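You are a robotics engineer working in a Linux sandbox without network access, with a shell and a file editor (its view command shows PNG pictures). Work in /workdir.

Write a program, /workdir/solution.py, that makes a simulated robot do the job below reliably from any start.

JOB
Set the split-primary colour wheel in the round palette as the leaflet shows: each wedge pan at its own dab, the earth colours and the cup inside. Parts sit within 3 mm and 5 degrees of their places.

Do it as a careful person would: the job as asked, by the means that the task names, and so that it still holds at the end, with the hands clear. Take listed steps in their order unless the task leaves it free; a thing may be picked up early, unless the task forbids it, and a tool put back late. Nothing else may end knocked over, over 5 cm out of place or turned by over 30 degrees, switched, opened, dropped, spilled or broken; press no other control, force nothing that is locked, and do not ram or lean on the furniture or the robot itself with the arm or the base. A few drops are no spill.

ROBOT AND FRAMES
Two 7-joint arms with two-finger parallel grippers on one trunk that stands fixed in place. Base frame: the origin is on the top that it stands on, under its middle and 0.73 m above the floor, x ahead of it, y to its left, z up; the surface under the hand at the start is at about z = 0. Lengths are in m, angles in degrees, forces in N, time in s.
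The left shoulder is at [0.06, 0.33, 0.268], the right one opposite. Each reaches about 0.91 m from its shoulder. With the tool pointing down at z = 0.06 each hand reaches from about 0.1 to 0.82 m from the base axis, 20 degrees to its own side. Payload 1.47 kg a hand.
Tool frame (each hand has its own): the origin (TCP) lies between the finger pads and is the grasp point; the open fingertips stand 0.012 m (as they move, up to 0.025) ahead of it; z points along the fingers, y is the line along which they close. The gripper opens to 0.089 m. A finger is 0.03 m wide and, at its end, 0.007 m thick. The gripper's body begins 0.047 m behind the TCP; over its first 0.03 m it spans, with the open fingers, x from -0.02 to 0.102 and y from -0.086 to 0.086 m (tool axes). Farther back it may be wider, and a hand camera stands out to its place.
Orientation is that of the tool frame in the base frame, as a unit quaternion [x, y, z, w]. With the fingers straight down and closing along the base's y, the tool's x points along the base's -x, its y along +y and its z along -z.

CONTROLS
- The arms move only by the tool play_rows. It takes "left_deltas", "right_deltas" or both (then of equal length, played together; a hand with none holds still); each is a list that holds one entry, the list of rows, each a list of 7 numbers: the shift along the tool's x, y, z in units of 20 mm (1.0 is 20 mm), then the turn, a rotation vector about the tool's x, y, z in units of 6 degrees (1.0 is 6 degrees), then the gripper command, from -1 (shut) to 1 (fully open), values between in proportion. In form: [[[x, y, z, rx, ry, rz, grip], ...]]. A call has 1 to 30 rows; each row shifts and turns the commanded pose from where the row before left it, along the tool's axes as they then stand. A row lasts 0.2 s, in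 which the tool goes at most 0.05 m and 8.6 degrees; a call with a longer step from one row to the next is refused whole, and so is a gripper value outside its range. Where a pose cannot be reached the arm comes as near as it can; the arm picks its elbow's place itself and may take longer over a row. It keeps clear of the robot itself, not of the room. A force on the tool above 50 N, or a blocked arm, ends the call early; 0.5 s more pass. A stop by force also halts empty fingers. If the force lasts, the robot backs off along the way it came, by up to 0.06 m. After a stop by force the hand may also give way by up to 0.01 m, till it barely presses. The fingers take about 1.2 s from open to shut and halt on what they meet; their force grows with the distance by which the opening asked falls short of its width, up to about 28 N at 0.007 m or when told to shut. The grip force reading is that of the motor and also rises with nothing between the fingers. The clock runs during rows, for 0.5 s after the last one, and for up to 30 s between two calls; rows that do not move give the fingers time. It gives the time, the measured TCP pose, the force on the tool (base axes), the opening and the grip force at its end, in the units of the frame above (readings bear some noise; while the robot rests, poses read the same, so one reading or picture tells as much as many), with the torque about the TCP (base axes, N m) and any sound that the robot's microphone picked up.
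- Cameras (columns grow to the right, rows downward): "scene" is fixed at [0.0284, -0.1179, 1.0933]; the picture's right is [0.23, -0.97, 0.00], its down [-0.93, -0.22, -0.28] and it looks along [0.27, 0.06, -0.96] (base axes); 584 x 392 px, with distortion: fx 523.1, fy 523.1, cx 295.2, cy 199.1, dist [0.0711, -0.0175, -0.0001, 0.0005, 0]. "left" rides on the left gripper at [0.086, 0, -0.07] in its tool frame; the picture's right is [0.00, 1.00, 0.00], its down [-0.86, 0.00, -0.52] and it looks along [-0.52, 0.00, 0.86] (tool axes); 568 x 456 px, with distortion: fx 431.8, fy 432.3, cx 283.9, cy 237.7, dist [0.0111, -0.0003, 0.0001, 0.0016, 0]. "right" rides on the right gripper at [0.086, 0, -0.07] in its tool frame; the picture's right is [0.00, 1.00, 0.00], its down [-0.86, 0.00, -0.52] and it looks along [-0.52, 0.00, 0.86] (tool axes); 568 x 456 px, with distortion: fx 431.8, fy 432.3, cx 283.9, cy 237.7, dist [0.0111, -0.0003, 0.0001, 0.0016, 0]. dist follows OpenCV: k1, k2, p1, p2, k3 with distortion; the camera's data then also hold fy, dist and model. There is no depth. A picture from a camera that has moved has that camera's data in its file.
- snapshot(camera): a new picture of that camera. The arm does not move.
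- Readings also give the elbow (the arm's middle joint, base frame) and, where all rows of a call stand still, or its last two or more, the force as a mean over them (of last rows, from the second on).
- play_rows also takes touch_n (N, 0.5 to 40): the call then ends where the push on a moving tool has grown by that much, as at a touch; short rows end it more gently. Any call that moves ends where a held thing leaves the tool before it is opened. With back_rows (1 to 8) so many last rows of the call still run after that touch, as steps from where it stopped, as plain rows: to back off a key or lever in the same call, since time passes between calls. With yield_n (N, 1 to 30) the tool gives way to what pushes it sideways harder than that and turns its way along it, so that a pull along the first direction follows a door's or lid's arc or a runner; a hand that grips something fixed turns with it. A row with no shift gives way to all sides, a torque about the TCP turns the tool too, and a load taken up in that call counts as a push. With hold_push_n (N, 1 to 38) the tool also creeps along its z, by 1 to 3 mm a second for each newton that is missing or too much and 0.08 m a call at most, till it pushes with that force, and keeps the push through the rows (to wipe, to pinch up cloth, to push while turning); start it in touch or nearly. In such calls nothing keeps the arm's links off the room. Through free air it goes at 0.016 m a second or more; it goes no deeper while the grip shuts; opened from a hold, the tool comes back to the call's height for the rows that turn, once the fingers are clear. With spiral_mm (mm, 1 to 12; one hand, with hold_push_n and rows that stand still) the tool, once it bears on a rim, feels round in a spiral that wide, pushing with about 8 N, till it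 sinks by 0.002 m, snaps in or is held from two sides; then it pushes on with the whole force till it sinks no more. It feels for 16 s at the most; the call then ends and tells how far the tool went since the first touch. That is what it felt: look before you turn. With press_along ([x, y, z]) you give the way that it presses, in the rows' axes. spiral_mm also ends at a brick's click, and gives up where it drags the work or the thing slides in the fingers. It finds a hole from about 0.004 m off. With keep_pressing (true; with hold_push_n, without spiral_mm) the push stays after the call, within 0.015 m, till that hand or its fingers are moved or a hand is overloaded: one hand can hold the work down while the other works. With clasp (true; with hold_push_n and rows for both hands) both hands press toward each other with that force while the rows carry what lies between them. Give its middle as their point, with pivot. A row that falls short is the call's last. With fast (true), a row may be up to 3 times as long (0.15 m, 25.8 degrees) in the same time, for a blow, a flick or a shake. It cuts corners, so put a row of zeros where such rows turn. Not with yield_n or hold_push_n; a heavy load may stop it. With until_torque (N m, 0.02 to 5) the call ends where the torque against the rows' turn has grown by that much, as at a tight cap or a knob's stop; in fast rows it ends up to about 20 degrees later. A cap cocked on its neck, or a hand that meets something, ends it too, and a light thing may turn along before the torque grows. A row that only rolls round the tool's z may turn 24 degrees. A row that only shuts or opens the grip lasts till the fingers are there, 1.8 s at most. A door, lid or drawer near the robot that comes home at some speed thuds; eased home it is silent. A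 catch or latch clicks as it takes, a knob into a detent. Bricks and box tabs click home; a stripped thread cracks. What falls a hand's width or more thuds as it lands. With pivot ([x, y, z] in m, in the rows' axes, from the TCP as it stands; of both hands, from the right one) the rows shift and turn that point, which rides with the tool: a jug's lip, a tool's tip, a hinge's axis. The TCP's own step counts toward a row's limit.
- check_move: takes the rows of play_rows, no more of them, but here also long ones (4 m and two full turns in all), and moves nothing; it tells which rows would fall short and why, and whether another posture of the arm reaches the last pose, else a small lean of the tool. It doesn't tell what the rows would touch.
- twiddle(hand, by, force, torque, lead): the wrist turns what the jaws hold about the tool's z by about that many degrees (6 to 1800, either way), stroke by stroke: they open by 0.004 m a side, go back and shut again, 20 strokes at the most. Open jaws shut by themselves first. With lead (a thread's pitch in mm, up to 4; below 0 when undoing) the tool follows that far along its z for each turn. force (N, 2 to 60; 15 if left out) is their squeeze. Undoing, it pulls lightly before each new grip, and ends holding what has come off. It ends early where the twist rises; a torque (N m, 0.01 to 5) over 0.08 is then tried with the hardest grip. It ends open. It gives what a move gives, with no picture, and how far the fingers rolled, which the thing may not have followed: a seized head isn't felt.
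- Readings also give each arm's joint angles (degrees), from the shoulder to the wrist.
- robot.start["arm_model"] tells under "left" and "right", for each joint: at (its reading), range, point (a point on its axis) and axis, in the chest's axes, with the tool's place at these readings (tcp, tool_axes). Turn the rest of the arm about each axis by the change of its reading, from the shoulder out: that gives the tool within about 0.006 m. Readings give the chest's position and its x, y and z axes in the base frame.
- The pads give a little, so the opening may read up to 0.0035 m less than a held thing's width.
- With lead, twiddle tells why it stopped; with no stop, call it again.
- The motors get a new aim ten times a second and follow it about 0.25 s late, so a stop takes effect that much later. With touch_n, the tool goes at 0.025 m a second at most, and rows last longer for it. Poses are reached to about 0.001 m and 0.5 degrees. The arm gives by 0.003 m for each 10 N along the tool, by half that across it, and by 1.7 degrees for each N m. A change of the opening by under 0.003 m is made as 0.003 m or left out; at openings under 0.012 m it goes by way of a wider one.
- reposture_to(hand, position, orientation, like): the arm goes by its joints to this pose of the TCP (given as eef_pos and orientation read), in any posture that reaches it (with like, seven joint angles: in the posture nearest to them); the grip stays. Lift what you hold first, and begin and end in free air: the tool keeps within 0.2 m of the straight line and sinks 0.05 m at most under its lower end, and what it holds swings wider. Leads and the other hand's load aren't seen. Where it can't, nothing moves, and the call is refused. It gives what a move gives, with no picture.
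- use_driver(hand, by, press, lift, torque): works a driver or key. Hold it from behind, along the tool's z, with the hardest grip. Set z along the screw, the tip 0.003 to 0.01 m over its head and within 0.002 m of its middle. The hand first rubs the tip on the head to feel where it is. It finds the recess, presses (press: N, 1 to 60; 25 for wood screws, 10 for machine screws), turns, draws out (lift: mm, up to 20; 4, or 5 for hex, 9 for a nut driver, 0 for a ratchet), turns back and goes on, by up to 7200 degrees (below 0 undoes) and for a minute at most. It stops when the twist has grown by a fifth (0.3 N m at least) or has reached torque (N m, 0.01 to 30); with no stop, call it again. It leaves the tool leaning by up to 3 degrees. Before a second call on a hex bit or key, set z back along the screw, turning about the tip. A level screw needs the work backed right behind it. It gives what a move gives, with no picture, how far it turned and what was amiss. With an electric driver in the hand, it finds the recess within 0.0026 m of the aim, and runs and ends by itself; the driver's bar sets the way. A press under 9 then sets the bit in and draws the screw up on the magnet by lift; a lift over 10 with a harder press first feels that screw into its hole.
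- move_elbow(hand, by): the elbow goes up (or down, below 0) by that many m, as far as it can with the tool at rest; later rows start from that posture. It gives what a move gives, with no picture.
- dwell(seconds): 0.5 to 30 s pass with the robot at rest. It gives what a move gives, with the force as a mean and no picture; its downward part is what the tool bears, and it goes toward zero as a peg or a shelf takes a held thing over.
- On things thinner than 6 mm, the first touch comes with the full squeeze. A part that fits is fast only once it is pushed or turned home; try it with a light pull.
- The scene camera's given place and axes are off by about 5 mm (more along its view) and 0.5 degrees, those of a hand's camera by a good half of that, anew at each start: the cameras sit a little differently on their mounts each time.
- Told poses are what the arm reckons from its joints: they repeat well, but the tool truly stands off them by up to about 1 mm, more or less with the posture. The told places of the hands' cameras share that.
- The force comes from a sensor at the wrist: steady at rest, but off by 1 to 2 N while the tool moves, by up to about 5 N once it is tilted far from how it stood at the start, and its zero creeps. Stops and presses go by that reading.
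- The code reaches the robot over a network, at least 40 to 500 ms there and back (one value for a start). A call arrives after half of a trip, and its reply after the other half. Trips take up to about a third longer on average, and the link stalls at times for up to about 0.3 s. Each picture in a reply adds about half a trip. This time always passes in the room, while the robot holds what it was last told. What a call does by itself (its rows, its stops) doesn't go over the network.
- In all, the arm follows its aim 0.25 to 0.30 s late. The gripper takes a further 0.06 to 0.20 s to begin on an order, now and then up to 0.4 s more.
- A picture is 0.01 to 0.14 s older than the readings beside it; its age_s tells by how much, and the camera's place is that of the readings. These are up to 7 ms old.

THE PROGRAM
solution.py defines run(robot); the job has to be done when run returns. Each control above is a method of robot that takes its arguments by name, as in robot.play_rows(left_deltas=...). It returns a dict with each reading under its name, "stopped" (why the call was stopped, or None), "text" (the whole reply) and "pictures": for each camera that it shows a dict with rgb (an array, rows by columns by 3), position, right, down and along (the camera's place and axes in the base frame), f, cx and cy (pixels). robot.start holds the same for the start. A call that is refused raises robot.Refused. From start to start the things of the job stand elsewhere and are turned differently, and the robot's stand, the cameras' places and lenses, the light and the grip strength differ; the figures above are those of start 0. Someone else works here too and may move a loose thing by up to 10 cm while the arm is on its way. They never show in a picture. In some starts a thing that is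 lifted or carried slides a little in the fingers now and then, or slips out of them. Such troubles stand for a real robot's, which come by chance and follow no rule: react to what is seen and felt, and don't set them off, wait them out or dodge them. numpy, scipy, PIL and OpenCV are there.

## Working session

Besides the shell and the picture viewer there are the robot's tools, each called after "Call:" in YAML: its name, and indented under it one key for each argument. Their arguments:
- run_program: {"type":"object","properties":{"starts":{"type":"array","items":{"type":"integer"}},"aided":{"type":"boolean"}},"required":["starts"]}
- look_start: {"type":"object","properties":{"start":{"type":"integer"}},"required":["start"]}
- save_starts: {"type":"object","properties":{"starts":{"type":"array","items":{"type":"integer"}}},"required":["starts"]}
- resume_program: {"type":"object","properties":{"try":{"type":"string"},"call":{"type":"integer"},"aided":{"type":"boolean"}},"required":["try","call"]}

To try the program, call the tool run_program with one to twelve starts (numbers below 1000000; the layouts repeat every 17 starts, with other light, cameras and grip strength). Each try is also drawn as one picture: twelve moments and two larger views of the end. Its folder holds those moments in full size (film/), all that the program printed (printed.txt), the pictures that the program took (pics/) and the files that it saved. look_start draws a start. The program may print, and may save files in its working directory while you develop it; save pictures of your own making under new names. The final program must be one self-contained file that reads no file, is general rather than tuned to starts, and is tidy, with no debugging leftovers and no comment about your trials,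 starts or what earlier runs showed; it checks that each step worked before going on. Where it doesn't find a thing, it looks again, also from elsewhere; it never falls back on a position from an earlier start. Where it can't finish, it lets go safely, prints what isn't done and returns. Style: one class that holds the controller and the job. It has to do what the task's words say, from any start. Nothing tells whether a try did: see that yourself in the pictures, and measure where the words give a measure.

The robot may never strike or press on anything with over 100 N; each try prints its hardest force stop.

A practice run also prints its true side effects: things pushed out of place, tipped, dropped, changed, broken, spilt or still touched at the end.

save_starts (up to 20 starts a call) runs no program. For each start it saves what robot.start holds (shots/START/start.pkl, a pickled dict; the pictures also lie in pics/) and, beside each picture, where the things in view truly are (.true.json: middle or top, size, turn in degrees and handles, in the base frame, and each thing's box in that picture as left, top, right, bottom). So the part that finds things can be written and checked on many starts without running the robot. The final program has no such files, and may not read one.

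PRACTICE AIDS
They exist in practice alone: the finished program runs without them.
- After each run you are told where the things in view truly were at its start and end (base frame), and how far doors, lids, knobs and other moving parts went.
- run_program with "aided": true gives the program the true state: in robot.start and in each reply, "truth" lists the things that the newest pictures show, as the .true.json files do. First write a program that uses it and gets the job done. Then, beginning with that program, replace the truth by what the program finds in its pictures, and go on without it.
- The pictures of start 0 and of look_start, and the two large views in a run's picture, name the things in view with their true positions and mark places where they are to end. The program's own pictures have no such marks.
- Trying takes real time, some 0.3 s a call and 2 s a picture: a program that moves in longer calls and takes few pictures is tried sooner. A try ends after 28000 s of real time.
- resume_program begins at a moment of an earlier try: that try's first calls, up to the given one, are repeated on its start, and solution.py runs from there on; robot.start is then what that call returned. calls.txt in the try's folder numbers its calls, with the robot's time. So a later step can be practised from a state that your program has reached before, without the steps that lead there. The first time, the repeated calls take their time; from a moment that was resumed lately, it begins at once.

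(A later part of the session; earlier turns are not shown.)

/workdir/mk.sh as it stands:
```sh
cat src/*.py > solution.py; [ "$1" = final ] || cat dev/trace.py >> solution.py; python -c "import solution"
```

```bash
cd /workdir && sh mk.sh && cat src/a_head.py src/c_motion.py
```

```text
"""Sets the split-primary colour wheel into the round palette, in the leaflet's order."""
from types import SimpleNamespace as Record

import cv2
import numpy as np
from scipy.optimize import least_squares, linear_sum_assignment
from scipy.sparse import csc_matrix
from scipy.sparse.csgraph import dijkstra
from scipy.spatial.transform import Rotation

HANDS = ("left", "right")
SIDE, OTHER = {"left": 1, "right": -1}, {"left": "right", "right": "left"}
X, Y, Z = np.eye(3)
DOWN = np.diag([-1.0, 1.0, -1.0])

# The leaflet's steps: name -> (shape, bearing of its place in the palette, paint in percent of the board's grey).
STEPS = {
    "raw umber": ("pan", 210, (66, 46, 24)),
    "red sienna": ("pan", 270, (141, 55, 25)),
    "yellow ochre": ("pan", 330, (183, 135, 53)),
    "cool grey": ("pan", 30, (114, 119, 120)),
    "indigo": ("pan", 90, (35, 43, 79)),
    "sap green": ("pan", 150, (82, 106, 26)),
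    "steel cup": ("cup", 0, (55, 55, 52)),
    "permanent rose": ("wedge", 20, (206, 64, 114)),
    "scarlet": ("wedge", 340, (179, 28, 17)),
    "lemon yellow": ("wedge", 220, (202, 187, 10)),
    "gamboge": ("wedge", 260, (220, 148, 8)),
    "phthalo blue": ("wedge", 140, (15, 109, 153)),
    "ultramarine": ("wedge", 100, (33, 37, 166)),
    "mixed violet": ("wedge", 60, (103, 33, 128)),
    "mixed green": ("wedge", 180, (26, 127, 40)),
    "mixed orange": ("wedge", 300, (207, 87, 18)),
}
BARE, SIDE_LIGHT = (160, 145, 115), 0.55
RING = {"cup": 0.0, "pan": 0.049, "wedge": 0.0945}
BOARD_HALF, BOARD_TOP = np.array([0.14, 0.43]), 0.012
PALETTE_RADIUS, PALETTE_TOP, RECESS_FLOOR, DAB_RING = 0.126, 0.027, 0.020, 0.118

OPEN, SQUEEZE, RELEASE, LET_GO = 0.089, 0.008, 0.006, 0.012
CAMERA = np.array([0.086, 0.0, -0.07])
SIGHT = np.array([-0.39, 0.0, 0.92])
CRUISE, HOVER = 0.058, 0.072
POOR_HOLD = 31
REST = np.radians([0, 0, 0, 90, 0, 90, 0])
# Balls that cover the left arm in the posture REST: link, offset from the shoulder, radius.
ARM_BALLS = np.array([
    (0, 0, 0, -.22, .055), (0, 0, 0, -.17, .055), (0, 0, 0, -.12, .055), (0, 0, 0, -.07, .055),
    (1, 0, 0, 0, .06), (2, 0, -.075, 0, .06), (2, 0, -.04, .075, .06), (2, 0, 0, .14, .055),
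    (3, .01, 0, .21, .055), (3, .0525, 0, .293, .055), (3, .0525, .07, .293, .055),
    (4, .12, .04, .34, .055), (4, .19, 0, .37, .05), (5, .26, .01, .37, .045),
    (5, .33, .06, .37, .04), (5, .395, .06, .37, .04), (6, .395, 0, .37, .05),
    (6, .471, 0, .37, .05), (6, .471, 0, .31, .045)])
# Balls that cover the scene camera's mast.
MAST_BALLS = np.array(
    [(0, 0, .04, .06), (.055, 0, .1, .04), (-.08, 0, .1, .04), (-.11, 0, .8, .09)]
    + [(-.2 * s, 0, .12 + .8 * s, .035) for s in np.linspace(0, 1, 16)])


def unit(v):
    return v / np.maximum(np.linalg.norm(v, axis=-1, keepdims=True), 1e-12)


def length(v):
    return np.linalg.norm(v, axis=-1)


def turn(vector):
    """Rotation matrices from rotation vectors."""
    return Rotation.from_rotvec(vector).as_matrix()


def about(axis, degrees):
    return turn(np.multiply.outer(np.radians(degrees), axis))


def between(first, second):
    """The rotation vector, in base axes, that turns the first frame into the second."""
    return Rotation.from_matrix(second @ np.swapaxes(first, -1, -2)).as_rotvec()


def levelling(up):
    """The least rotation that makes a direction point straight up."""
    return turn(unit(np.cross(up, Z)) * np.arccos(np.clip(up[..., 2:], -1, 1)))


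def placed(points, pos, rot):
    """Points of a body, at one pose or at a batch of poses."""
    return points @ np.swapaxes(rot, -1, -2) + np.asarray(pos)[..., None, :]


def nearest(points, others):
    """Each point's distance from the nearest of some others, as seen from above."""
    return length((points[:, None] - np.array(others))[..., :2]).min(1)


def circle(radius, count):
    return about(Z, np.arange(count) * 360 / count) @ X * radius


def trapezoid(inner, outer, inset):
    """A ninth of the palette's outer ring, with its middle at the origin and x pointing outward."""
    near, far = (np.array([inner, outer]) * np.sin(np.pi / 9) - inset) / np.cos(np.pi / 9)
    return np.array([(inner, -near, 0), (outer, -far, 0), (outer, far, 0), (inner, near, 0)]) - RING["wedge"] * X


def side_normals(outline):
    return unit(np.cross(np.roll(outline, -1, 0) - outline, Z))


def prism_planes(outline, top, bottom):
    """A convex solid as rows of (outward normal, offset)."""
    normals = side_normals(outline)
    return np.vstack([np.c_[normals, (normals * outline).sum(1)], (0, 0, 1, top), (0, 0, -1, -bottom)])


def placed_planes(planes, pos, rot):
    planes = np.asarray(planes, float)
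    normals = planes[:, :3] @ rot.T
    return np.c_[normals, planes[:, 3] + normals @ pos]


def distance_to(solids, points):
    """A lower bound on each point's distance from the nearest of some convex solids."""
    batches = np.array_split(points.reshape(-1, 3).T, 1 + points.size // 30000, axis=1)
    return np.concatenate([np.min([(solid[:, :3] @ batch - solid[:, 3:]).max(0) for solid in solids], 0)
                           for batch in batches]).reshape(points.shape[:-1])


def fingertip(width):
    """How far the fingertips stand ahead of the TCP at this opening."""
    return np.sqrt(0.0547 ** 2 - (0.035 - (OPEN - width) / 2) ** 2) - 0.03


def gripper_balls(width):
    """Balls (x, y, z, radius) that cover the gripper and its camera, in tool axes."""
    finger = [(x, .0035, z, .0037) for x in (-.0118, -.004, .004, .0118) for z in (-.0032, -.011, -.02, -.032)]
    finger += [(0, .0065, -.017, .0065), (0, .007, -.027, .007), (0, .011, -.042, .011),
               (0, .02, -.058, .016), (0, .035, -.076, .018)]
    half = np.array(finger) + (0, width / 2, fingertip(width), 0)
    half = np.vstack([half, (0, .03, -.075, .028), (0, .016, -.11, .04)])
    body = [(0, 0, -.075, .028), (0, 0, -.155, .045), (.093, 0, -.081, .021), (.065, 0, -.1, .015),
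            (-.04, 0, -.098, .026)]
    return np.vstack([half, half * (1, -1, 1, 1), body])


def links(arm, joints):
    """Rotation and shift of every link, for a batch of joint angles."""
    angles = np.atleast_2d(joints) - arm.zero
    rot, shift = [np.tile(np.eye(3), (len(angles), 1, 1))], [np.zeros((len(angles), 3))]
    for j in range(7):
        rot.append(rot[-1] @ turn(angles[:, j, None] * arm.axis[j]))
        shift.append(shift[-1] + (rot[-2] - rot[-1]) @ arm.point[j])
    return np.stack(rot, 1), np.stack(shift, 1)


def forward(arm, joints):
    """Tool pose, joint axes and ball centres, for a batch of joint angles."""
    rot, shift = links(arm, joints)
    return Record(
        pos=rot[:, 7] @ arm.pos + shift[:, 7], rot=rot[:, 7] @ arm.rot,
        axis=np.einsum("njab,jb->nja", rot[:, :7], arm.axis),
        point=np.einsum("njab,jb->nja", rot[:, :7], arm.point) + shift[:, :7],
        balls=np.einsum("njab,jb->nja", rot[:, arm.link], arm.balls) + shift[:, arm.link])


def inverse(arm, joints, pos, rot, steps, free=np.ones(7)):
    """Joint angles for a batch of tool poses by damped least squares, and which poses they reach."""
    for _ in range(steps):
        now = forward(arm, joints)
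        error = np.c_[pos - now.pos, between(now.rot, rot)]
        rates = np.concatenate([np.cross(now.axis, now.pos[:, None] - now.point), now.axis], 2) * free[:, None]
        step = (rates @ np.linalg.solve(rates.swapaxes(1, 2) @ rates + 1e-4 * np.eye(6), error[..., None]))[..., 0]
        joints = joints + step / np.maximum(1, abs(step).max(1, keepdims=True) / 0.5)
        joints[:, 6] = (joints[:, 6] + np.pi) % (2 * np.pi) - np.pi
        joints[:, :6] = np.clip(joints[:, :6], *arm.limits[:, :6])
    return joints, (length(error) < 0.001) & (abs(joints[:, 6]) < arm.limits[1, 6] - 0.1)


def build_arm(start, hand):
    """The arm's model in the base frame, referred to the posture REST."""
    told = start["arm_model"][hand]
    chest, axes = np.array(start["chest position"]), np.array(start["chest axes"])
    arm = Record(zero=np.radians(told["at"]), point=told["point"] @ axes + chest, axis=unit(told["axis"] @ axes),
                 pos=told["tcp"] @ axes + chest, rot=Rotation.from_matrix((told["tool_axes"] @ axes).T).as_matrix(),
                 limits=np.radians(np.add(told["range"], (2, -2))).T, link=ARM_BALLS[:, 0].astype(int))
    arm.balls = arm.point[0] + ARM_BALLS[:, 1:4] * (1, SIDE[hand], 1)
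    rest = forward(arm, REST)
    arm.zero, arm.point, arm.axis, arm.pos, arm.rot = REST, rest.point[0], rest.axis[0], rest.pos[0], rest.rot[0]
    return arm


def ball_gaps(centres, radii, others, other_radii):
    """For each ball of a batch, the gap to the nearest of some other balls."""
    squares = ((centres ** 2).sum(-1)[..., None] + (others ** 2).sum(-1)[..., None, :]
               - 2 * centres @ np.swapaxes(others, -1, -2))
    return (np.sqrt(np.maximum(squares, 0)) - other_radii).min(-1) - radii


class ColourWheel:
    """The controller of the two arms, and the job that they do."""

    def __init__(self, robot):
        self.robot = robot
        self.reading = robot.start
        self.arms = {hand: build_arm(robot.start, hand) for hand in HANDS}
        self.aim = {hand: self.tool(hand) for hand in HANDS}
        self.parked = {hand: self.limb(hand) for hand in HANDS}
        self.opening = {hand: OPEN for hand in HANDS}
        self.mount = {hand: np.zeros(6) for hand in HANDS}
        self.grey = {hand: np.full(3, 110.0) for hand in HANDS}
        self.random = np.random.default_rng(0)
        self.palette = self.board = self.leaflet = self.held = self.active = self.last_place = None
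        self.parts, self.failed, self.blocked = [], [], []

    # ---- readings

    def tool(self, hand):
        return (np.array(self.reading[hand + "_eef_pos"]),
                Rotation.from_quat(self.reading[hand + "_orientation"]).as_matrix())

    def joints(self, hand):
        return np.radians(self.reading[hand + "_joint angles"])

    def width(self, hand):
        return self.reading[hand + "_gripper_width"]

    # ---- free space

    def room(self):
        """Bench, walls, shelf, leaflet, board and palette; until they are found, a tight cell round the robot."""
        bench = np.array([(0, 0, 1.0, 0)])
        if self.board is None:
            shoulder = self.arms["left"].point[0] * (1, 1, 0)
            cell = [[(0, -1, 0, -.15)], [(-1, 0, 0, -.62)], [(-1, 0, 0, -.24), (0, 0, -1, -.76)],
                    [(-.89, 0, .45, -.34), (0, 0, 1, .27)]]
            return [bench] + [placed_planes(solid, shoulder, np.eye(3)) for solid in cell]
        reach, span = BOARD_HALF
        fixed = [[(0, -1, 0, -.668)], [(-1, 0, 0, -.385)], [(-1, 0, 0, -.01), (0, 0, -1, -.76)],
                 [(1, 0, 0, reach), (-1, 0, 0, reach), (0, 1, 0, span), (0, -1, 0, span), (0, 0, 1, BOARD_TOP)]]
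        if self.leaflet:
            leaflet = placed_planes(LEAFLET.planes, self.leaflet.pos, self.leaflet.rot)
        else:
            leaflet = placed_planes(LEAFLET.planes + np.outer((-.14, 0, .1, .1), (0, 0, 0, 1)),
                                    self.board.pos, self.board.rot)
        palette = prism_planes(circle(PALETTE_RADIUS + 0.001, 24), 0, -PALETTE_TOP)
        return ([bench, leaflet, placed_planes(palette, self.palette.pos, np.eye(3))]
                + [placed_planes(solid, self.board.pos, self.board.rot) for solid in fixed])

    def obstacles(self, without=None):
        return self.room() + [placed_planes(part.shape.planes, part.pos, part.rot)
                              for part in self.parts if part is not without and part is not self.held]

    def limb(self, hand):
        """Balls that cover an arm and then its gripper, as they stand."""
        tool = gripper_balls(self.width(hand))
        return np.vstack([np.c_[forward(self.arms[hand], self.joints(hand)).balls[0], ARM_BALLS[:, 4]],
                          np.c_[placed(tool[:, :3], *self.tool(hand)), tool[:, 3]]])

    def tool_gaps(self, balls, pos, rot, without=None):
        """The gap between the tool and everything but the robot, for a batch of poses."""
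        return (distance_to(self.obstacles(without), placed(balls[:, :3], pos, rot)) - balls[:, 3]).min(-1)

    def arm_gaps(self, hand, joints, balls):
        """Spare room of each ball, for a batch of postures: the arm's from everything, the tool's from the robot."""
        arm, other = self.arms[hand], OTHER[hand]
        other = self.parked[other] if other == self.active else self.limb(other)
        now, radii = forward(arm, joints), ARM_BALLS[:, 4]
        rest = np.vstack([MAST_BALLS, other[other[:, 3] > 0.005] + (0, 0, 0, 0.015)])
        tool = placed(balls[:, :3], now.pos, now.rot)
        moving, upper, wrist = arm.link >= 2, arm.link <= 3, arm.link >= 5
        return np.hstack([
            np.minimum(distance_to(self.room(), now.balls[:, moving]) - 0.022,
                       now.balls[:, moving, 2] - 0.055) - radii[moving],
            ball_gaps(now.balls[:, moving], radii[moving], rest[:, :3], rest[:, 3]) - 0.025,
            ball_gaps(now.balls[:, wrist], radii[wrist], now.balls[:, upper], radii[upper]) - 0.008,
            ball_gaps(tool, balls[:, 3], rest[:, :3], rest[:, 3]) - 0.025,
            ball_gaps(tool, balls[:, 3], now.balls[:, upper], radii[upper]) - 0.025,
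            ball_gaps(tool, balls[:, 3], now.balls[:, arm.link == 5], radii[arm.link == 5]) - 0.015])

    def postures(self, hand, ways, rot, balls):
        """For straight ways (a batch of point lists), the best posture at the start of each and its cost."""
        arm = self.arms[hand]
        seeds = np.array([(-swivel, -0.2, swivel, 2.0, *wrist, 0) for swivel in (0, -0.6, 0.6, -1.2, 1.2, -1.7, 1.7)
                          for wrist in ((0, 1.2), (-1.4, 1.2), (1.4, 1.2), (-2.7, -0.9), (2.7, -0.9))])
        owner = np.repeat(np.arange(len(ways)), len(seeds))
        toward = ways[owner, 0] - arm.point[0]
        first = np.tile(seeds, (len(ways), 1))
        first[:, 0] += np.arctan2(toward[:, 1], toward[:, 0]) * arm.axis[0, 2]
        first, good = inverse(arm, first, ways[owner, 0], rot[owner], 22, 1.0 * (np.arange(7) != 2))
        joints, gap = first, self.arm_gaps(hand, first, balls).min(1)
        for k in range(1, ways.shape[1]):
            onward, reached = inverse(arm, joints, ways[owner, k], rot[owner], 5)
            good &= reached & (abs(onward - joints).max(1) < 0.4)
            joints, gap = onward, np.minimum(gap, self.arm_gaps(hand, onward, balls).min(1))
        cost = (0.3 * abs(first[:, 2]) + 0.15 * abs(first[:, 4]) + 0.12 * abs(first - self.joints(hand)).max(1)
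                + 40 * np.maximum(0, 0.02 - gap) + 2 * np.maximum(0, 0.7 - first[:, 3]))
        cost = np.where(good & (gap > 0), cost, np.inf).reshape(len(ways), -1)
        return cost.min(1), first.reshape(len(ways), -1, 7)[np.arange(len(ways)), cost.argmin(1)]

    def choose(self, hand, ways, rot, cost, balls):
        """The cheapest of some ways that the arm can follow, as (index, posture, cost), or None."""
        order = np.argsort(cost)[:np.isfinite(cost).sum()]
        best = None
        for batch in np.split(order, range(24, len(order), 24)):
            if not len(batch) or best and best[2] < cost[batch[0]] + 0.4:
                break
            total, joints = self.postures(hand, ways[batch], rot[batch], balls)
            total += cost[batch]
            k = total.argmin()
            if total[k] < (best[2] if best else np.inf):
                best = batch[k], joints[k], total[k]
        return best

    def travel_gaps(self, hand, joints):
        """Spare room of each ball of the arm, the tool and its load, on a move through free air."""
        balls = gripper_balls(self.width(hand))
        if self.held is not None and hand == self.active:
            corners = placed(self.held.shape.corners, *self.held.in_hand)
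            balls = np.vstack([balls, np.c_[corners, np.zeros(len(corners))]])
        now = forward(self.arms[hand], joints)
        centres = placed(balls[:, :3], now.pos, now.rot)
        room = np.minimum(distance_to(self.obstacles(), centres) - 0.008, centres[..., 2] - CRUISE)
        return np.hstack([room - balls[:, 3], self.arm_gaps(hand, joints, balls)])

    def passable(self, hand, first, last, allowed):
        share = np.linspace(0, 1, 6 + int(abs(last - first) @ (40, 40, 30, 30, 15, 15, 8)))[:, None]
        joints = first + share * (last - first)
        pos = forward(self.arms[hand], joints).pos
        return (length(pos - pos[0] - share * (pos[-1] - pos[0])).max() < 0.17
                and pos[:, 2].min() > min(pos[0, 2], pos[-1, 2]) - 0.04
                and (self.travel_gaps(hand, joints) >= allowed).all())

    def route(self, hand, goal, direct):
        """Postures that lead to the goal along free straight lines in joint space, or None."""
        arm, ends = self.arms[hand], np.array([self.joints(hand), goal])
        at = forward(arm, ends)
        raised = [inverse(arm, ends, at.pos + rise * Z, at.rot, 8)[0] for rise in (0.04, 0.12, 0.25)]
        middle = forward(arm, ends.mean(0))
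        raised += [inverse(arm, ends.mean(0), middle.pos + rise * Z, middle.rot, 8)[0] for rise in (0.02, 0.05, 0.12)]
        share, spread = self.random.random((2, 150, 1))
        scattered = ends[0] + share * (goal - ends[0]) + 0.6 * spread * self.random.normal(size=(150, 7))
        nodes = np.clip(np.vstack(raised + [scattered]), *arm.limits)
        nodes = np.vstack([ends, nodes[self.travel_gaps(hand, nodes).min(1) > 0.002][:60]])
        allowed = np.minimum(0, self.travel_gaps(hand, nodes) - 0.003)
        pos = forward(arm, nodes).pos
        cost = 0.4 + length(nodes[:, None] - nodes) + 4 * length(pos[:, None] - pos)
        if not direct:
            cost[0, 1] = cost[1, 0] = np.inf
        checked = set()
        for _ in range(400):
            onward = dijkstra(cost, indices=1, return_predecessors=True)[1]
            if onward[0] < 0:
                return None
            path = [0]
            while path[-1] != 1:
                a, b = path[-1], onward[path[-1]]
                if (a, b) not in checked and not self.passable(hand, nodes[a], nodes[b], allowed[[a, b]].min(0)):
                    cost[a, b] = cost[b, a] = np.inf
                    break
                checked.add((a, b))
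                path.append(b)
            else:
                return nodes[path[1:]]
        return None

    # ---- moves

    def is_short(self, hand, joints):
        """Whether a hop is short enough: one that sways a load may get a detour, and near a wall none must."""
        first = self.joints(hand)
        at = forward(self.arms[hand], np.linspace(first, joints, 3))
        halfway = turn(between(at.rot[0], at.rot[2]) / 2) @ at.rot[0]
        if self.held and length(halfway[2] - at.rot[1, 2]) > 0.17:
            return False
        elbow = at.balls[:, self.arms[hand].link == 3]
        return abs(joints - first)[:4].max() < 0.5 or distance_to(self.room(), elbow).min() > 0.14

    def swing(self, hand, joints, pos, rot):
        """Goes by the joints to a pose, in as many hops as it takes; tells whether it got there."""
        share = 1
        for _ in range(50):
            like = self.joints(hand) + share * (joints - self.joints(hand))
            at = forward(self.arms[hand], like)
            aim = (pos, rot) if share == 1 else (at.pos[0], at.rot[0])
            if self.is_short(hand, like) and self.hop(hand, like, *aim):
                if self.reading["stopped"] or share == 1:
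                    return not self.reading["stopped"]
                share *= 2
            elif share < 0.01:
                break
            else:
                share /= 2
        return False

    def hop(self, hand, joints, pos, rot):
        try:
            self.reading = self.robot.reposture_to(hand=hand, position=pos.tolist(), like=np.degrees(joints).tolist(),
                                                   orientation=Rotation.from_matrix(rot).as_quat().tolist())
        except self.robot.Refused:
            return False
        self.aim[hand] = self.tool(hand) if self.reading["stopped"] else (pos, rot)
        return True

    def travel(self, hand, joints, pos, rot):
        """Goes through free air to a pose, in the given posture, and backs off from what it meets; tells if it got there."""
        for direct in (True, False, False):
            route = self.route(hand, joints, direct)
            if route is None:
                continue
            at = forward(self.arms[hand], route)
            at.pos[-1], at.rot[-1] = pos, rot
            for leg in zip(route, at.pos, at.rot):
                back = self.joints(hand), *self.tool(hand)
                if not self.swing(hand, *leg):
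                    break
            else:
                return length(self.tool(hand)[0] - pos) < 0.01
            if self.reading["stopped"]:
                if "left the tool" not in self.reading["stopped"]:
                    self.swing(hand, *back)
                break
        return False

    def rows(self, hand, pos, rot, step):
        start, frame = self.aim[hand]
        twist = frame.T @ between(frame, rot)
        count = int(max(length(pos - start) / step, np.degrees(length(twist)) / 6)) + 1
        return [[*((frame @ turn(twist * k / count)).T @ (pos - start) / count / 0.02).tolist(),
                 *(np.degrees(twist) / count / 6).tolist(), float(2 * self.opening[hand] / OPEN - 1)]
                for k in range(count)]

    def move(self, hand, pos, rot=None, step=0.02, **options):
        """Moves the tool along a straight line; tells whether it went all the way."""
        start, frame = self.aim[hand]
        rot = frame if rot is None else rot
        rows = self.rows(hand, pos, rot, max(step, length(pos - start) / 29))
        self.reading = self.robot.play_rows(**{hand + "_deltas": [rows]}, **options)
        stopped = self.reading["stopped"]
        if not stopped:
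            self.aim[hand] = pos, rot
        elif "as was asked" in stopped:
            way = unit(pos - start)
            self.aim[hand] = start + way * (way @ (self.tool(hand)[0] - start)), rot
        else:
            self.aim[hand] = self.tool(hand)
        return not stopped

    def in_reach(self, hand, pos, rot):
        answer = self.robot.check_move(**{hand + "_deltas": [self.rows(hand, pos, rot, 0.02)]})
        return "fall short" not in answer["text"]

    def grip(self, hand, opening):
        self.opening[hand] = float(np.clip(opening, 0, OPEN))
        self.move(hand, self.aim[hand][0])

    def park(self, hand):
        """Takes the hand up over its own end of the bench, so far round that the shoulder leaves the palette free."""
        ahead, heights, yaws = (grid.ravel() for grid in np.meshgrid(
            [0.25, -0.05, -0.2, -0.35], [0.3, 0.25], [90, 60, 120], indexing="ij"))
        base = self.arms[hand].point[0] * (1, 1, 0)
        pos, rot = base + np.outer(ahead, X) + np.outer(heights, Z), about(Z, -SIDE[hand] * yaws) @ DOWN
        cost = 0.4 * np.arange(len(pos))
        if self.board:
            pos[:, 1] = self.board.pos[1] + SIDE[hand] * 0.51
            shoulder = base + SIDE[hand] * 0.075 * unit(np.cross(pos - base, Z))
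            cost += 400 * np.maximum(0, 0.245 - nearest(shoulder, [self.palette.pos]))
        best = self.choose(hand, pos[:, None], rot, cost, gripper_balls(OPEN))
        if best:
            self.travel(hand, best[1], pos[best[0]], rot[best[0]])
        self.parked[hand] = self.limb(hand)

    def use(self, hand):
        """Gives the bench to this hand."""
        if self.active not in (None, hand):
            self.park(self.active)
        self.active = hand

    def look(self, hand, target, distance, side=Z):
        """A picture of a point, taken as nearly as may be from the given side; None if it can't be had."""
        self.use(hand)
        if not self.held and self.opening[hand] < OPEN:
            self.grip(hand, OPEN)
        yaw, lean, away = (grid.ravel() for grid in np.meshgrid(
            np.arange(0, 360, 20), [23, 10, 0, -12, -25], [distance, distance + 0.06, distance + 0.15]))
        rot = about(Z, yaw) @ DOWN @ about(Y, lean)
        sight = rot @ SIGHT
        pos = target - rot @ CAMERA - away[:, None] * sight
        cost = 3 * length(sight + unit(side)) + 6 * (away - distance) + abs(lean) / 100
        balls = gripper_balls(self.width(hand))
        line = target - np.linspace(0.07, 0.25, 8)[:, None] * sight[:, None]
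        columns = np.vstack([np.c_[arm.balls, ARM_BALLS[:, 4]][arm.link <= 1] for arm in self.arms.values()])
        free = ((self.tool_gaps(balls, pos, rot) > 0.02) & (distance_to(self.room(), line).min(1) > 0.005)
                & (ball_gaps(line, 0.015, columns[:, :3], columns[:, 3]).min(1) > 0)
                & ((placed(balls[:, :3], pos, rot)[..., 2] - balls[:, 3]).min(1) > CRUISE + 0.01))
        best = self.choose(hand, pos[:, None], rot, np.where(free, cost, np.inf), balls)
        if best and self.travel(hand, best[1], pos[best[0]], rot[best[0]]):
            return self.snap(hand)
        return None
```

```bash
cd /workdir && cat src/e_job.py
```

```text
    # ---- handling

    def place_of(self, name):
        kind, bearing, _ = STEPS[name]
        rot = self.palette.rot @ about(Z, bearing)
        return self.palette.pos + rot @ (RING[kind], 0, RECESS_FLOOR - PALETTE_TOP + SHAPES[kind].height / 2), rot

    def is_seated(self, part):
        pos, rot = self.place_of(part.name)
        twist = np.cross(part.rot[:, 2], Z) if part.shape.is_round else between(rot, part.rot)
        return length(part.pos - pos) < 0.0022 and part.rot[2, 2] > 0 and np.degrees(length(twist)) < 4

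    def upward(self, pos, rot, rise):
        """Straight ways that come down to some tool poses without moving along the line on which the jaws close."""
        way = Z - rot[:, :, 1] * rot[:, 2, 1:2]
        return pos[:, None] + np.linspace(1, 0, 3)[:, None] * (way * (rise / way[:, 2])[:, None])[:, None]

    def plan_seating(self, hand, part, in_hand, width):
        """The way down into a part's place for the hand that holds it so, or None."""
        pos, rot = self.place_of(part.name)
        rot = about(Z, np.arange(0, 360, 15 if part.shape.is_round else 360)) @ rot @ in_hand[1].T
        pos, balls = pos - rot @ in_hand[0], gripper_balls(width + RELEASE)
        gap = self.tool_gaps(balls, pos, rot, part)
        ways = self.upward(pos, rot, HOVER - RECESS_FLOOR)
        best = self.choose(hand, ways, rot, np.where(gap > 0, 300 * np.maximum(0, 0.0025 - gap), np.inf), balls)
        return best and Record(joints=best[1], way=ways[best[0]], rot=rot[best[0]], cost=best[2])

    def can_seat(self, hand, part):
        width = 2 * abs(part.shape.planes[1, 3])
        return any(self.plan_seating(hand, part, (fingertip(width) * Z, frame.T), width)
                   for frame in about(Z, [90, 270]) @ DOWN)

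    def setbacks(self, hand, pos, rot):
        """A cost for tool poses like those that have just failed."""
        return sum(6 * (length(pos - spot) < 0.01) * (length(between(frame, rot)) < 0.3)
                   for other, spot, frame in self.failed if other == hand)

    def plan_pick(self, part, aside=False):
        """The best hand and hold for a part: one that takes it to its place, else one that leaves it better placed."""
        if part.shape.is_round and abs(part.rot[2, 2]) < 0.99:
            level = unit(np.cross(Z, part.rot[:, 2]))
            part.rot = np.c_[level, np.cross(part.rot[:, 2], level), part.rot[:, 2]]
        options = [hold for hold in holds(part) if not (aside and hold.final)]
        rise = HOVER - min(hull(part, 0)[:, 2].min(), PALETTE_TOP)
        best = None
        for final, most in sorted({(hold.final, hold.most) for hold in options}, reverse=True):
            group = [hold for hold in options if (hold.final, hold.most) == (final, most)]
            cost = np.array([hold.cost for hold in group])
            if best and best.cost < cost.min():
                continue
            pos = placed(np.array([hold.pos for hold in group]), part.pos, part.rot)
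            rot = part.rot @ np.array([hold.rot for hold in group])
            ways, spares = self.upward(pos, rot, rise), np.array([0.016, 0.009, 0.005])
            shut = self.tool_gaps(gripper_balls((group[0].least + most) / 2), pos, rot, part)
            gaps = np.array([np.minimum(shut, self.tool_gaps(gripper_balls(most + spare), ways, rot[:, None], part).min(1))
                             for spare in spares])
            risk = np.where(gaps > 0.001, 400 * np.maximum(0, 0.005 - gaps), np.inf) + 0.008 / spares[:, None]
            for hand in HANDS:
                total = cost + risk.min(0) + length(part.pos - self.arms[hand].point[0]) + 0.1 * (hand != self.active)
                total += self.setbacks(hand, pos, rot)
                if final:
                    for side in [0] if part.shape.is_round else [1, -1]:
                        alike = [k for k, hold in enumerate(group) if side * hold.rot[0, 1] >= 0]
                        hold = group[alike[0]]
                        seating = self.plan_seating(hand, part, (-hold.rot.T @ hold.pos, hold.rot.T), most)
                        total[alike] += seating.cost if seating else np.inf
                total[total > (best.cost if best else np.inf)] = np.inf
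                found = self.choose(hand, ways, rot, total, gripper_balls(most + 0.016))
                if found and not (best and best.cost < found[2]):
                    k = found[0]
                    best = Record(part=part, hand=hand, hold=group[k], joints=found[1], cost=found[2], way=ways[k],
                                  rot=rot[k], opening=most + spares[risk[:, k].argmin()])
        return best

    def awkwardness(self, hand, spots):
        """How ill some spots on the bench suit this hand for taking a part up."""
        reach = nearest(spots, [self.arms[hand].point[0]])
        posts = nearest(spots, [self.arms[OTHER[hand]].point[0], MAST_BALLS[0, :3]])
        return (15 * np.maximum(0, abs(reach - 0.39) - 0.07) + 20 * np.maximum(0, 0.27 - posts)
                + 15 * np.maximum(0, 0.14 - distance_to(self.room(), spots * (1, 1, 0) + 0.17 * Z))
                + length(spots - self.palette.pos))

    def plan_shove(self, part):
        """The best hand and way to push a part, with shut fingers, toward where it is easier to take; or None."""
        outline, others = placed(part.shape.edges[:, :3], part.pos, part.rot), self.obstacles(part)
        bottom, top = outline[:, 2].min(), outline[:, 2].max()
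        free = [ahead for ahead in circle(1, 16)
                if distance_to(others, outline + 0.004 * Z + np.outer((.02, .04, .06), ahead)[:, None]).min() > 0]
        if not free:
            return None
        index, height, yaw, lean, spin = (grid.ravel() for grid in np.meshgrid(
            range(len(free)), (bottom + 0.004, top - 0.006), range(0, 360, 45), (15, 30, 45), range(0, 360, 45)))
        ahead, balls = np.array(free)[index], gripper_balls(0)
        rot = about(Z, yaw) @ about(Y, lean) @ about(Z, spin) @ DOWN
        centres = placed(balls[:, :3], 0 * Z, rot)
        lift = height - (centres[..., 2] - balls[:, 3]).min(1)
        front = np.where(centres[..., 2] + lift[:, None] < top, np.einsum("nba,na->nb", centres, ahead) + balls[:, 3], -1)
        leading = front > front.max(1, keepdims=True) - 0.003
        touch = (centres * leading[..., None]).sum(1) / leading.sum(1, keepdims=True)
        behind = ((outline - part.pos) @ ahead.T).min(0) - 0.013
        first = (part.pos + behind[:, None] * ahead - touch) * (1, 1, 0) + lift[:, None] * Z
        ways = np.hstack([self.upward(first, rot, HOVER - height), first[:, None] + ahead[:, None] * [[.03], [.06]]])
        gap = np.minimum(self.tool_gaps(balls, ways[:, :3], rot[:, None]).min(1),
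                         self.tool_gaps(balls, ways[:, 3:], rot[:, None], part).min(1))
        cost = np.where(gap > 0.001, 30 * height + lean / 200 + 0.3 / leading.sum(1), np.inf)
        plans = []
        for hand in HANDS:
            total = cost + self.awkwardness(hand, part.pos + 0.05 * ahead) + self.setbacks(hand, ways[:, -1], rot)
            found = self.choose(hand, ways, rot, total, balls)
            if found:
                plans.append(Record(hand=hand, joints=found[1], cost=found[2], way=ways[found[0]], rot=rot[found[0]],
                                    opening=0))
        return min(plans, key=lambda plan: plan.cost, default=None)

    def plan_setting_down(self, up):
        """The way down, with the held part's given axis up, to a free spot for a hand that can seat it; or None."""
        hand, part = self.active, self.held
        spots = placed(np.mgrid[-.24:.27:.03, -.6:.61:.03, 0:1].reshape(3, -1).T, self.board.pos, self.board.rot)
        ground = self.ground(spots[:, None] + circle(0.05, 12))
        spots = (spots + ground[:, :1] * Z)[(np.ptp(ground, axis=1) == 0) & (ground[:, 0] < PALETTE_TOP)]
        space = nearest(spots, [one.pos for one in self.parts + [self.palette] if one is not part] + self.blocked)
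        taker = hand if self.can_seat(hand, part) or not self.can_seat(OTHER[hand], part) else OTHER[hand]
        cost = (0.75 * self.awkwardness(taker, spots) + 0.25 * self.awkwardness(hand, spots)
                + 25 * np.maximum(0, 0.11 - space) + length(spots - self.tool(hand)[0]))
        chosen = [k for k in np.argsort(cost) if space[k] > 0.075][:20]
        level = levelling(part.in_hand[1] @ up @ DOWN) @ DOWN
        depth = (placed(part.shape.corners, *part.in_hand) @ level[2]).min()
        rot = np.tile(about(Z, np.arange(0, 360, 20)) @ level, (len(chosen), 1, 1))
        pos = np.repeat(spots[chosen], 18, 0) - rot @ part.in_hand[0] * (1, 1, 0) - depth * Z
        ways = self.upward(pos, rot, HOVER - np.repeat(spots[chosen, 2], 18))
        balls = gripper_balls(min(OPEN, self.width(hand) + LET_GO))
        free = self.tool_gaps(balls, ways, rot[:, None]).min(1) > 0.001
        best = self.choose(hand, ways, rot, np.where(free, np.repeat(cost[chosen], 18), np.inf), balls)
        return best and Record(joints=best[1], way=ways[best[0]], rot=rot[best[0]])

    def lower(self, hand, pos, step=0.005):
        """Feels its way to a point; gives how far short of it the tool stays, and the force that it met."""
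        calm = np.array(self.reading[hand + "_force"])
        for _ in range(3):
            before = self.tool(hand)[0]
            if self.move(hand, pos, step=step, touch_n=5) or "as was asked" not in self.reading["stopped"]:
                break
            if length(self.reading[hand + "_force"] - calm) > 2 or length(self.tool(hand)[0] - before) < 0.001:
                break
            step = min(step, 0.001)
        return length(self.aim[hand][0] - pos), self.reading[hand + "_force"] - calm

    def still_held(self):
        """Whether the part is in the fingers; if it has left them, it is to be looked for under them."""
        if self.held and self.width(self.active) < self.opening[self.active] + 0.003:
            self.held.pos = self.tool(self.active)[0]
            self.forget(self.held)
            self.held = None
        return self.held is not None

    def rise(self, hand):
        """Lifts the tool, with its load, clear of everything that lies on the bench."""
        pos, rot = self.aim[hand]
        balls = gripper_balls(self.width(hand))
        lowest = (placed(balls[:, :3], pos, rot)[:, 2] - balls[:, 3]).min()
        if self.held:
            lowest = min(lowest, placed(placed(self.held.shape.corners, *self.held.in_hand), pos, rot)[:, 2].min())
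        if lowest < HOVER - 0.004:
            self.move(hand, self.upward(pos[None], rot[None], np.array([HOVER - lowest]))[0, 0], step=0.012)

    def approach(self, part, plan):
        """Goes to the start of a planned way and looks whether the part still lies as it did."""
        self.use(plan.hand)
        self.failed.append((plan.hand, plan.way[-1], plan.rot))
        self.grip(plan.hand, plan.opening)
        if not self.travel(plan.hand, plan.joints, plan.way[0], plan.rot):
            return False
        if self.track([self.snap(plan.hand)], part):
            return True
        self.failed.pop()
        self.forget(part)
        return False

    def shove(self, part, plan):
        hand = plan.hand
        if self.approach(part, plan) and self.in_reach(hand, plan.way[2], plan.rot):
            if self.lower(hand, plan.way[2])[0] < 0.002:
                self.lower(hand, plan.way[-1], 0.004)
            self.rise(hand)
            self.forget(part)

    def pick(self, part, plan):
        """Takes a part up; tells whether it is in the hand."""
        hand, hold = plan.hand, plan.hold
        if not self.approach(part, plan):
            return False
        pos, rot = part.pos + part.rot @ hold.pos, part.rot @ hold.rot
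        above = pos + 0.6 * (plan.way[0] - plan.way[-1])
        if not (self.in_reach(hand, pos, rot) and self.move(hand, above, rot, touch_n=8)):
            return False
        if self.lower(hand, pos)[0] < 0.002:
            self.grip(hand, hold.least - SQUEEZE)
            if hold.least - 0.004 < self.width(hand) < hold.most + 0.003:
                tool_pos, tool_rot = self.tool(hand)
                part.in_hand = tool_rot.T @ (part.pos - tool_pos) * (1, 0, 1), hold.rot.T
                self.held = part
                self.rise(hand)
                return self.still_held() and bool(self.failed.pop())
            self.grip(hand, plan.opening)
        self.rise(hand)
        self.forget(part)
        return False

    def release(self, spare):
        """Lets the held part go where it stands, draws back and sees how it has come to lie."""
        hand, part = self.active, self.held
        pos, rot = self.tool(hand)
        part.pos, part.rot = pos + rot @ part.in_hand[0], rot @ part.in_hand[1]
        self.grip(hand, self.width(hand) + spare)
        self.held = None
        self.rise(hand)
        return part

    def set_down(self, up):
        """Puts the held part on a free spot with the given axis up, or else as it hangs in the hand."""
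        hand = self.active
        for _ in range(4):
            if not self.still_held():
                return
            hanging = self.held.in_hand[1].T @ -Z
            plans = (self.plan_setting_down(unit(up + share * (hanging - up))) for share in (0, 0.15, 0.3, 1))
            plan = next(filter(None, plans), None)
            if not plan:
                break
            if self.travel(hand, plan.joints, plan.way[0], plan.rot) and self.still_held():
                if self.lower(hand, plan.way[-1] + 0.004 * Z)[0] < 0.005:
                    self.lower(hand, plan.way[-1] - 0.001 * Z, 0.0015)
                    if self.still_held():
                        part = self.release(LET_GO)
                        self.forget(part)
                        self.inspect(part.pos)
                self.rise(hand)
            self.blocked.append(plan.way[-1])
        if self.still_held():
            raise RuntimeError("there is no free spot for the " + self.held.name)

    def seat(self):
        """Carries the held part over its place and lowers it in, guided by the camera and by touch."""
        hand, part = self.active, self.held
        arrived = looked_round = False
        for aside in 0.0015 * np.array([0 * X, 0 * X, X, -X, Y, -Y]):
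            if not arrived:
                plan = self.plan_seating(hand, part, part.in_hand, self.width(hand))
                arrived = plan and self.travel(hand, plan.joints, plan.way[0], plan.rot)
            if not (self.still_held() and arrived):
                return
            view = self.snap(hand)
            if not self.still_held():
                return
            self.track_in_hand(view)
            if not (self.track_palette(view) or looked_round):
                view, arrived = self.look(hand, self.palette.pos, 0.36), False
                looked_round = view and self.track_palette(view)
                continue
            pos, rot = self.place_of(part.name)
            rot = (levelling(part.rot[:, 2]) @ part.rot if part.shape.is_round else rot) @ part.in_hand[1].T
            pos = pos + rot @ (aside - part.in_hand[0])
            if self.tool_gaps(gripper_balls(self.width(hand) + RELEASE), pos, rot) < -0.001:
                return
            if not (self.in_reach(hand, pos, rot) and self.move(hand, pos + (HOVER - RECESS_FLOOR - 0.005) * Z, rot)):
                return
            self.lower(hand, pos + 0.011 * Z)
            for _ in range(3):
                short, force = self.lower(hand, pos - 0.0005 * Z, 0.0015)
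                if not self.still_held():
                    return
                if short < 0.0025:
                    return self.confirm(self.release(RELEASE))
                if short > 0.009 or length(force[:2]) < 0.7:
                    break
                nudge = 0.0007 * unit(force * (1, 1, 0))
                pos = pos + nudge
                self.move(hand, self.aim[hand][0] + nudge + 0.001 * Z)
            self.rise(hand)

    def confirm(self, part):
        """Looks whether a part that was just let go sits in its place; if that is in doubt, looks closer."""
        part.pos, part.rot = self.place_of(part.name)
        if not (self.track([self.snap(self.active)], part) and self.is_seated(part)):
            self.forget(part)
            self.inspect(part.pos)

    def handle(self, part):
        """Takes the work on a part one step on: it goes into its place, or upright, or it is made easier to get at."""
        loose = [one for one in self.parts if one is not part and not self.is_seated(one)]
        loose.sort(key=lambda one: length(one.pos - part.pos))
        on_palette = [one for one in loose if self.ground(one.pos) == PALETTE_TOP]
        candidates = on_palette + [part] + [one for one in loose if length(one.pos - part.pos) < 0.07]
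        plan = next(filter(None, (self.plan_pick(one, aside=one is not part) for one in candidates)), None)
        shove = None if plan and plan.cost < POOR_HOLD else self.plan_shove(part)
        if shove:
            self.shove(part, shove)
        elif not plan:
            self.forget(part)
        elif self.pick(plan.part, plan):
            if plan.hold.final:
                self.seat()
            self.rise(plan.hand)
            self.set_down(plan.hold.up)

    # ---- the job

    def named(self, name):
        return next((part for part in self.parts if part.name == name), None)

    def hunt(self, name):
        """Looks for a missing part: round where a part was last lost, then all over the bench."""
        for stage in range(3):
            if stage == 0 and self.last_place is not None:
                views = self.looks(self.last_place, 0.32, self.all_round(0.4))
            else:
                views = [view for hand in HANDS for view in self.survey(hand, 0.8 + 0.2 * stage)]
                views += self.looks(self.palette.pos, 0.28, self.all_round(0.45))
            if views:
                any(map(self.track_palette, self.best_views(views, self.palette.pos)))
                self.detect(views, on_palette=True)
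            if self.named(name):
                break
        return self.named(name)

    def set(self, name):
        self.failed, self.blocked = [], []
        for _ in range(20):
            part = self.named(name) or self.hunt(name)
            if not part:
                raise RuntimeError("the %s is nowhere to be seen" % name)
            if self.is_seated(part):
                return
            self.handle(part)
        raise RuntimeError("the %s would not go into its place" % name)

    def find_palette(self):
        """Raises and parks both hands and finds the palette roughly; gives the views taken."""
        for hand in HANDS:
            pos = self.aim[hand][0]
            self.move(hand, np.r_[pos[:2], max(pos[2], 0.33)])
        for hand in sorted(HANDS, key=lambda hand: -SIDE[hand] * self.aim[hand][0][1]):
            self.park(hand)
        views = [self.snap(hand) for hand in HANDS]
        ahead = np.mean([arm.point[0] for arm in self.arms.values()], 0) * (1, 1, 0) + 0.3 * X
        for hand, aside in (("right", 0), ("left", 0.25), ("right", -0.25), (None, 0)):
            sightings = list(filter(None, (self.see_palette(view, ahead, 0.45) for view in views)))
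            if sightings:
                self.palette = max(sightings, key=lambda found: found.score)
                return views
            if hand:
                views += filter(None, [self.look(hand, ahead + aside * Y, 0.42, Z - 0.4 * X)])
        raise RuntimeError("the palette is nowhere to be seen")

    def take_stock(self):
        """Finds the palette, the leaflet and the parts, and calibrates both hand cameras on the palette."""
        views = self.find_palette()
        for hand in HANDS:
            self.board = Record(pos=self.palette.pos * (1, 1, 0), rot=levelling(self.palette.rot[:, 2]) @ self.palette.rot)
            sides = np.array([(0, .5, 1), (.7, 0, 1), (0, -.3, 1), (-.2, 0, 1)]) * (1, SIDE[hand], 1)
            views += filter(None, [self.look(hand, self.palette.pos, 0.27, side) for side in sides])
            views += self.survey(hand)
            self.park(hand)
            sightings = [(view, self.see_palette(view, self.palette.pos, 0.03)) for view in views if view.hand == hand]
            sightings = [(view, seen) for view, seen in sightings if seen and seen.seen > 1]
            if len(sightings) < 2:
                raise RuntimeError("the %s camera does not show the palette" % hand)
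            self.palette = self.calibrate(sightings)
        views = [self.correct(view) for view in views]
        self.leaflet = self.find_leaflet(views)
        self.detect(views)

    def review(self):
        """Looks the finished wheel over from three sides; parts that aren't where they were put are forgotten."""
        views = self.looks(self.palette.pos + 0.01 * Z, 0.28, self.all_round(0.4))
        if any(map(self.track_palette, views)):
            for part in list(self.parts):
                if not self.track(views, part):
                    self.forget(part)

    def undone(self):
        return [name for name in STEPS if not (self.named(name) and self.is_seated(self.named(name)))]

    def work(self):
        self.take_stock()
        for _ in range(3):
            for name in STEPS:
                self.set(name)
            self.review()
            if not self.undone():
                return

    def finish(self):
        """Sets down whatever is still held, and takes the hands clear."""
        if self.active:
            if self.still_held():
                self.lower(self.active, self.aim[self.active][0] * (1, 1, 0) + 0.03 * Z)
                self.release(LET_GO)
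            self.rise(self.active)
            self.park(self.active)

    def run(self):
        try:
            self.work()
        except (RuntimeError, self.robot.Refused) as trouble:
            print("Stopped:", trouble)
        finally:
            self.finish()
        print("Not done: " + ", ".join(self.undone()) if self.undone() else "The colour wheel is set.")


def run(robot):
    ColourWheel(robot).run()
```

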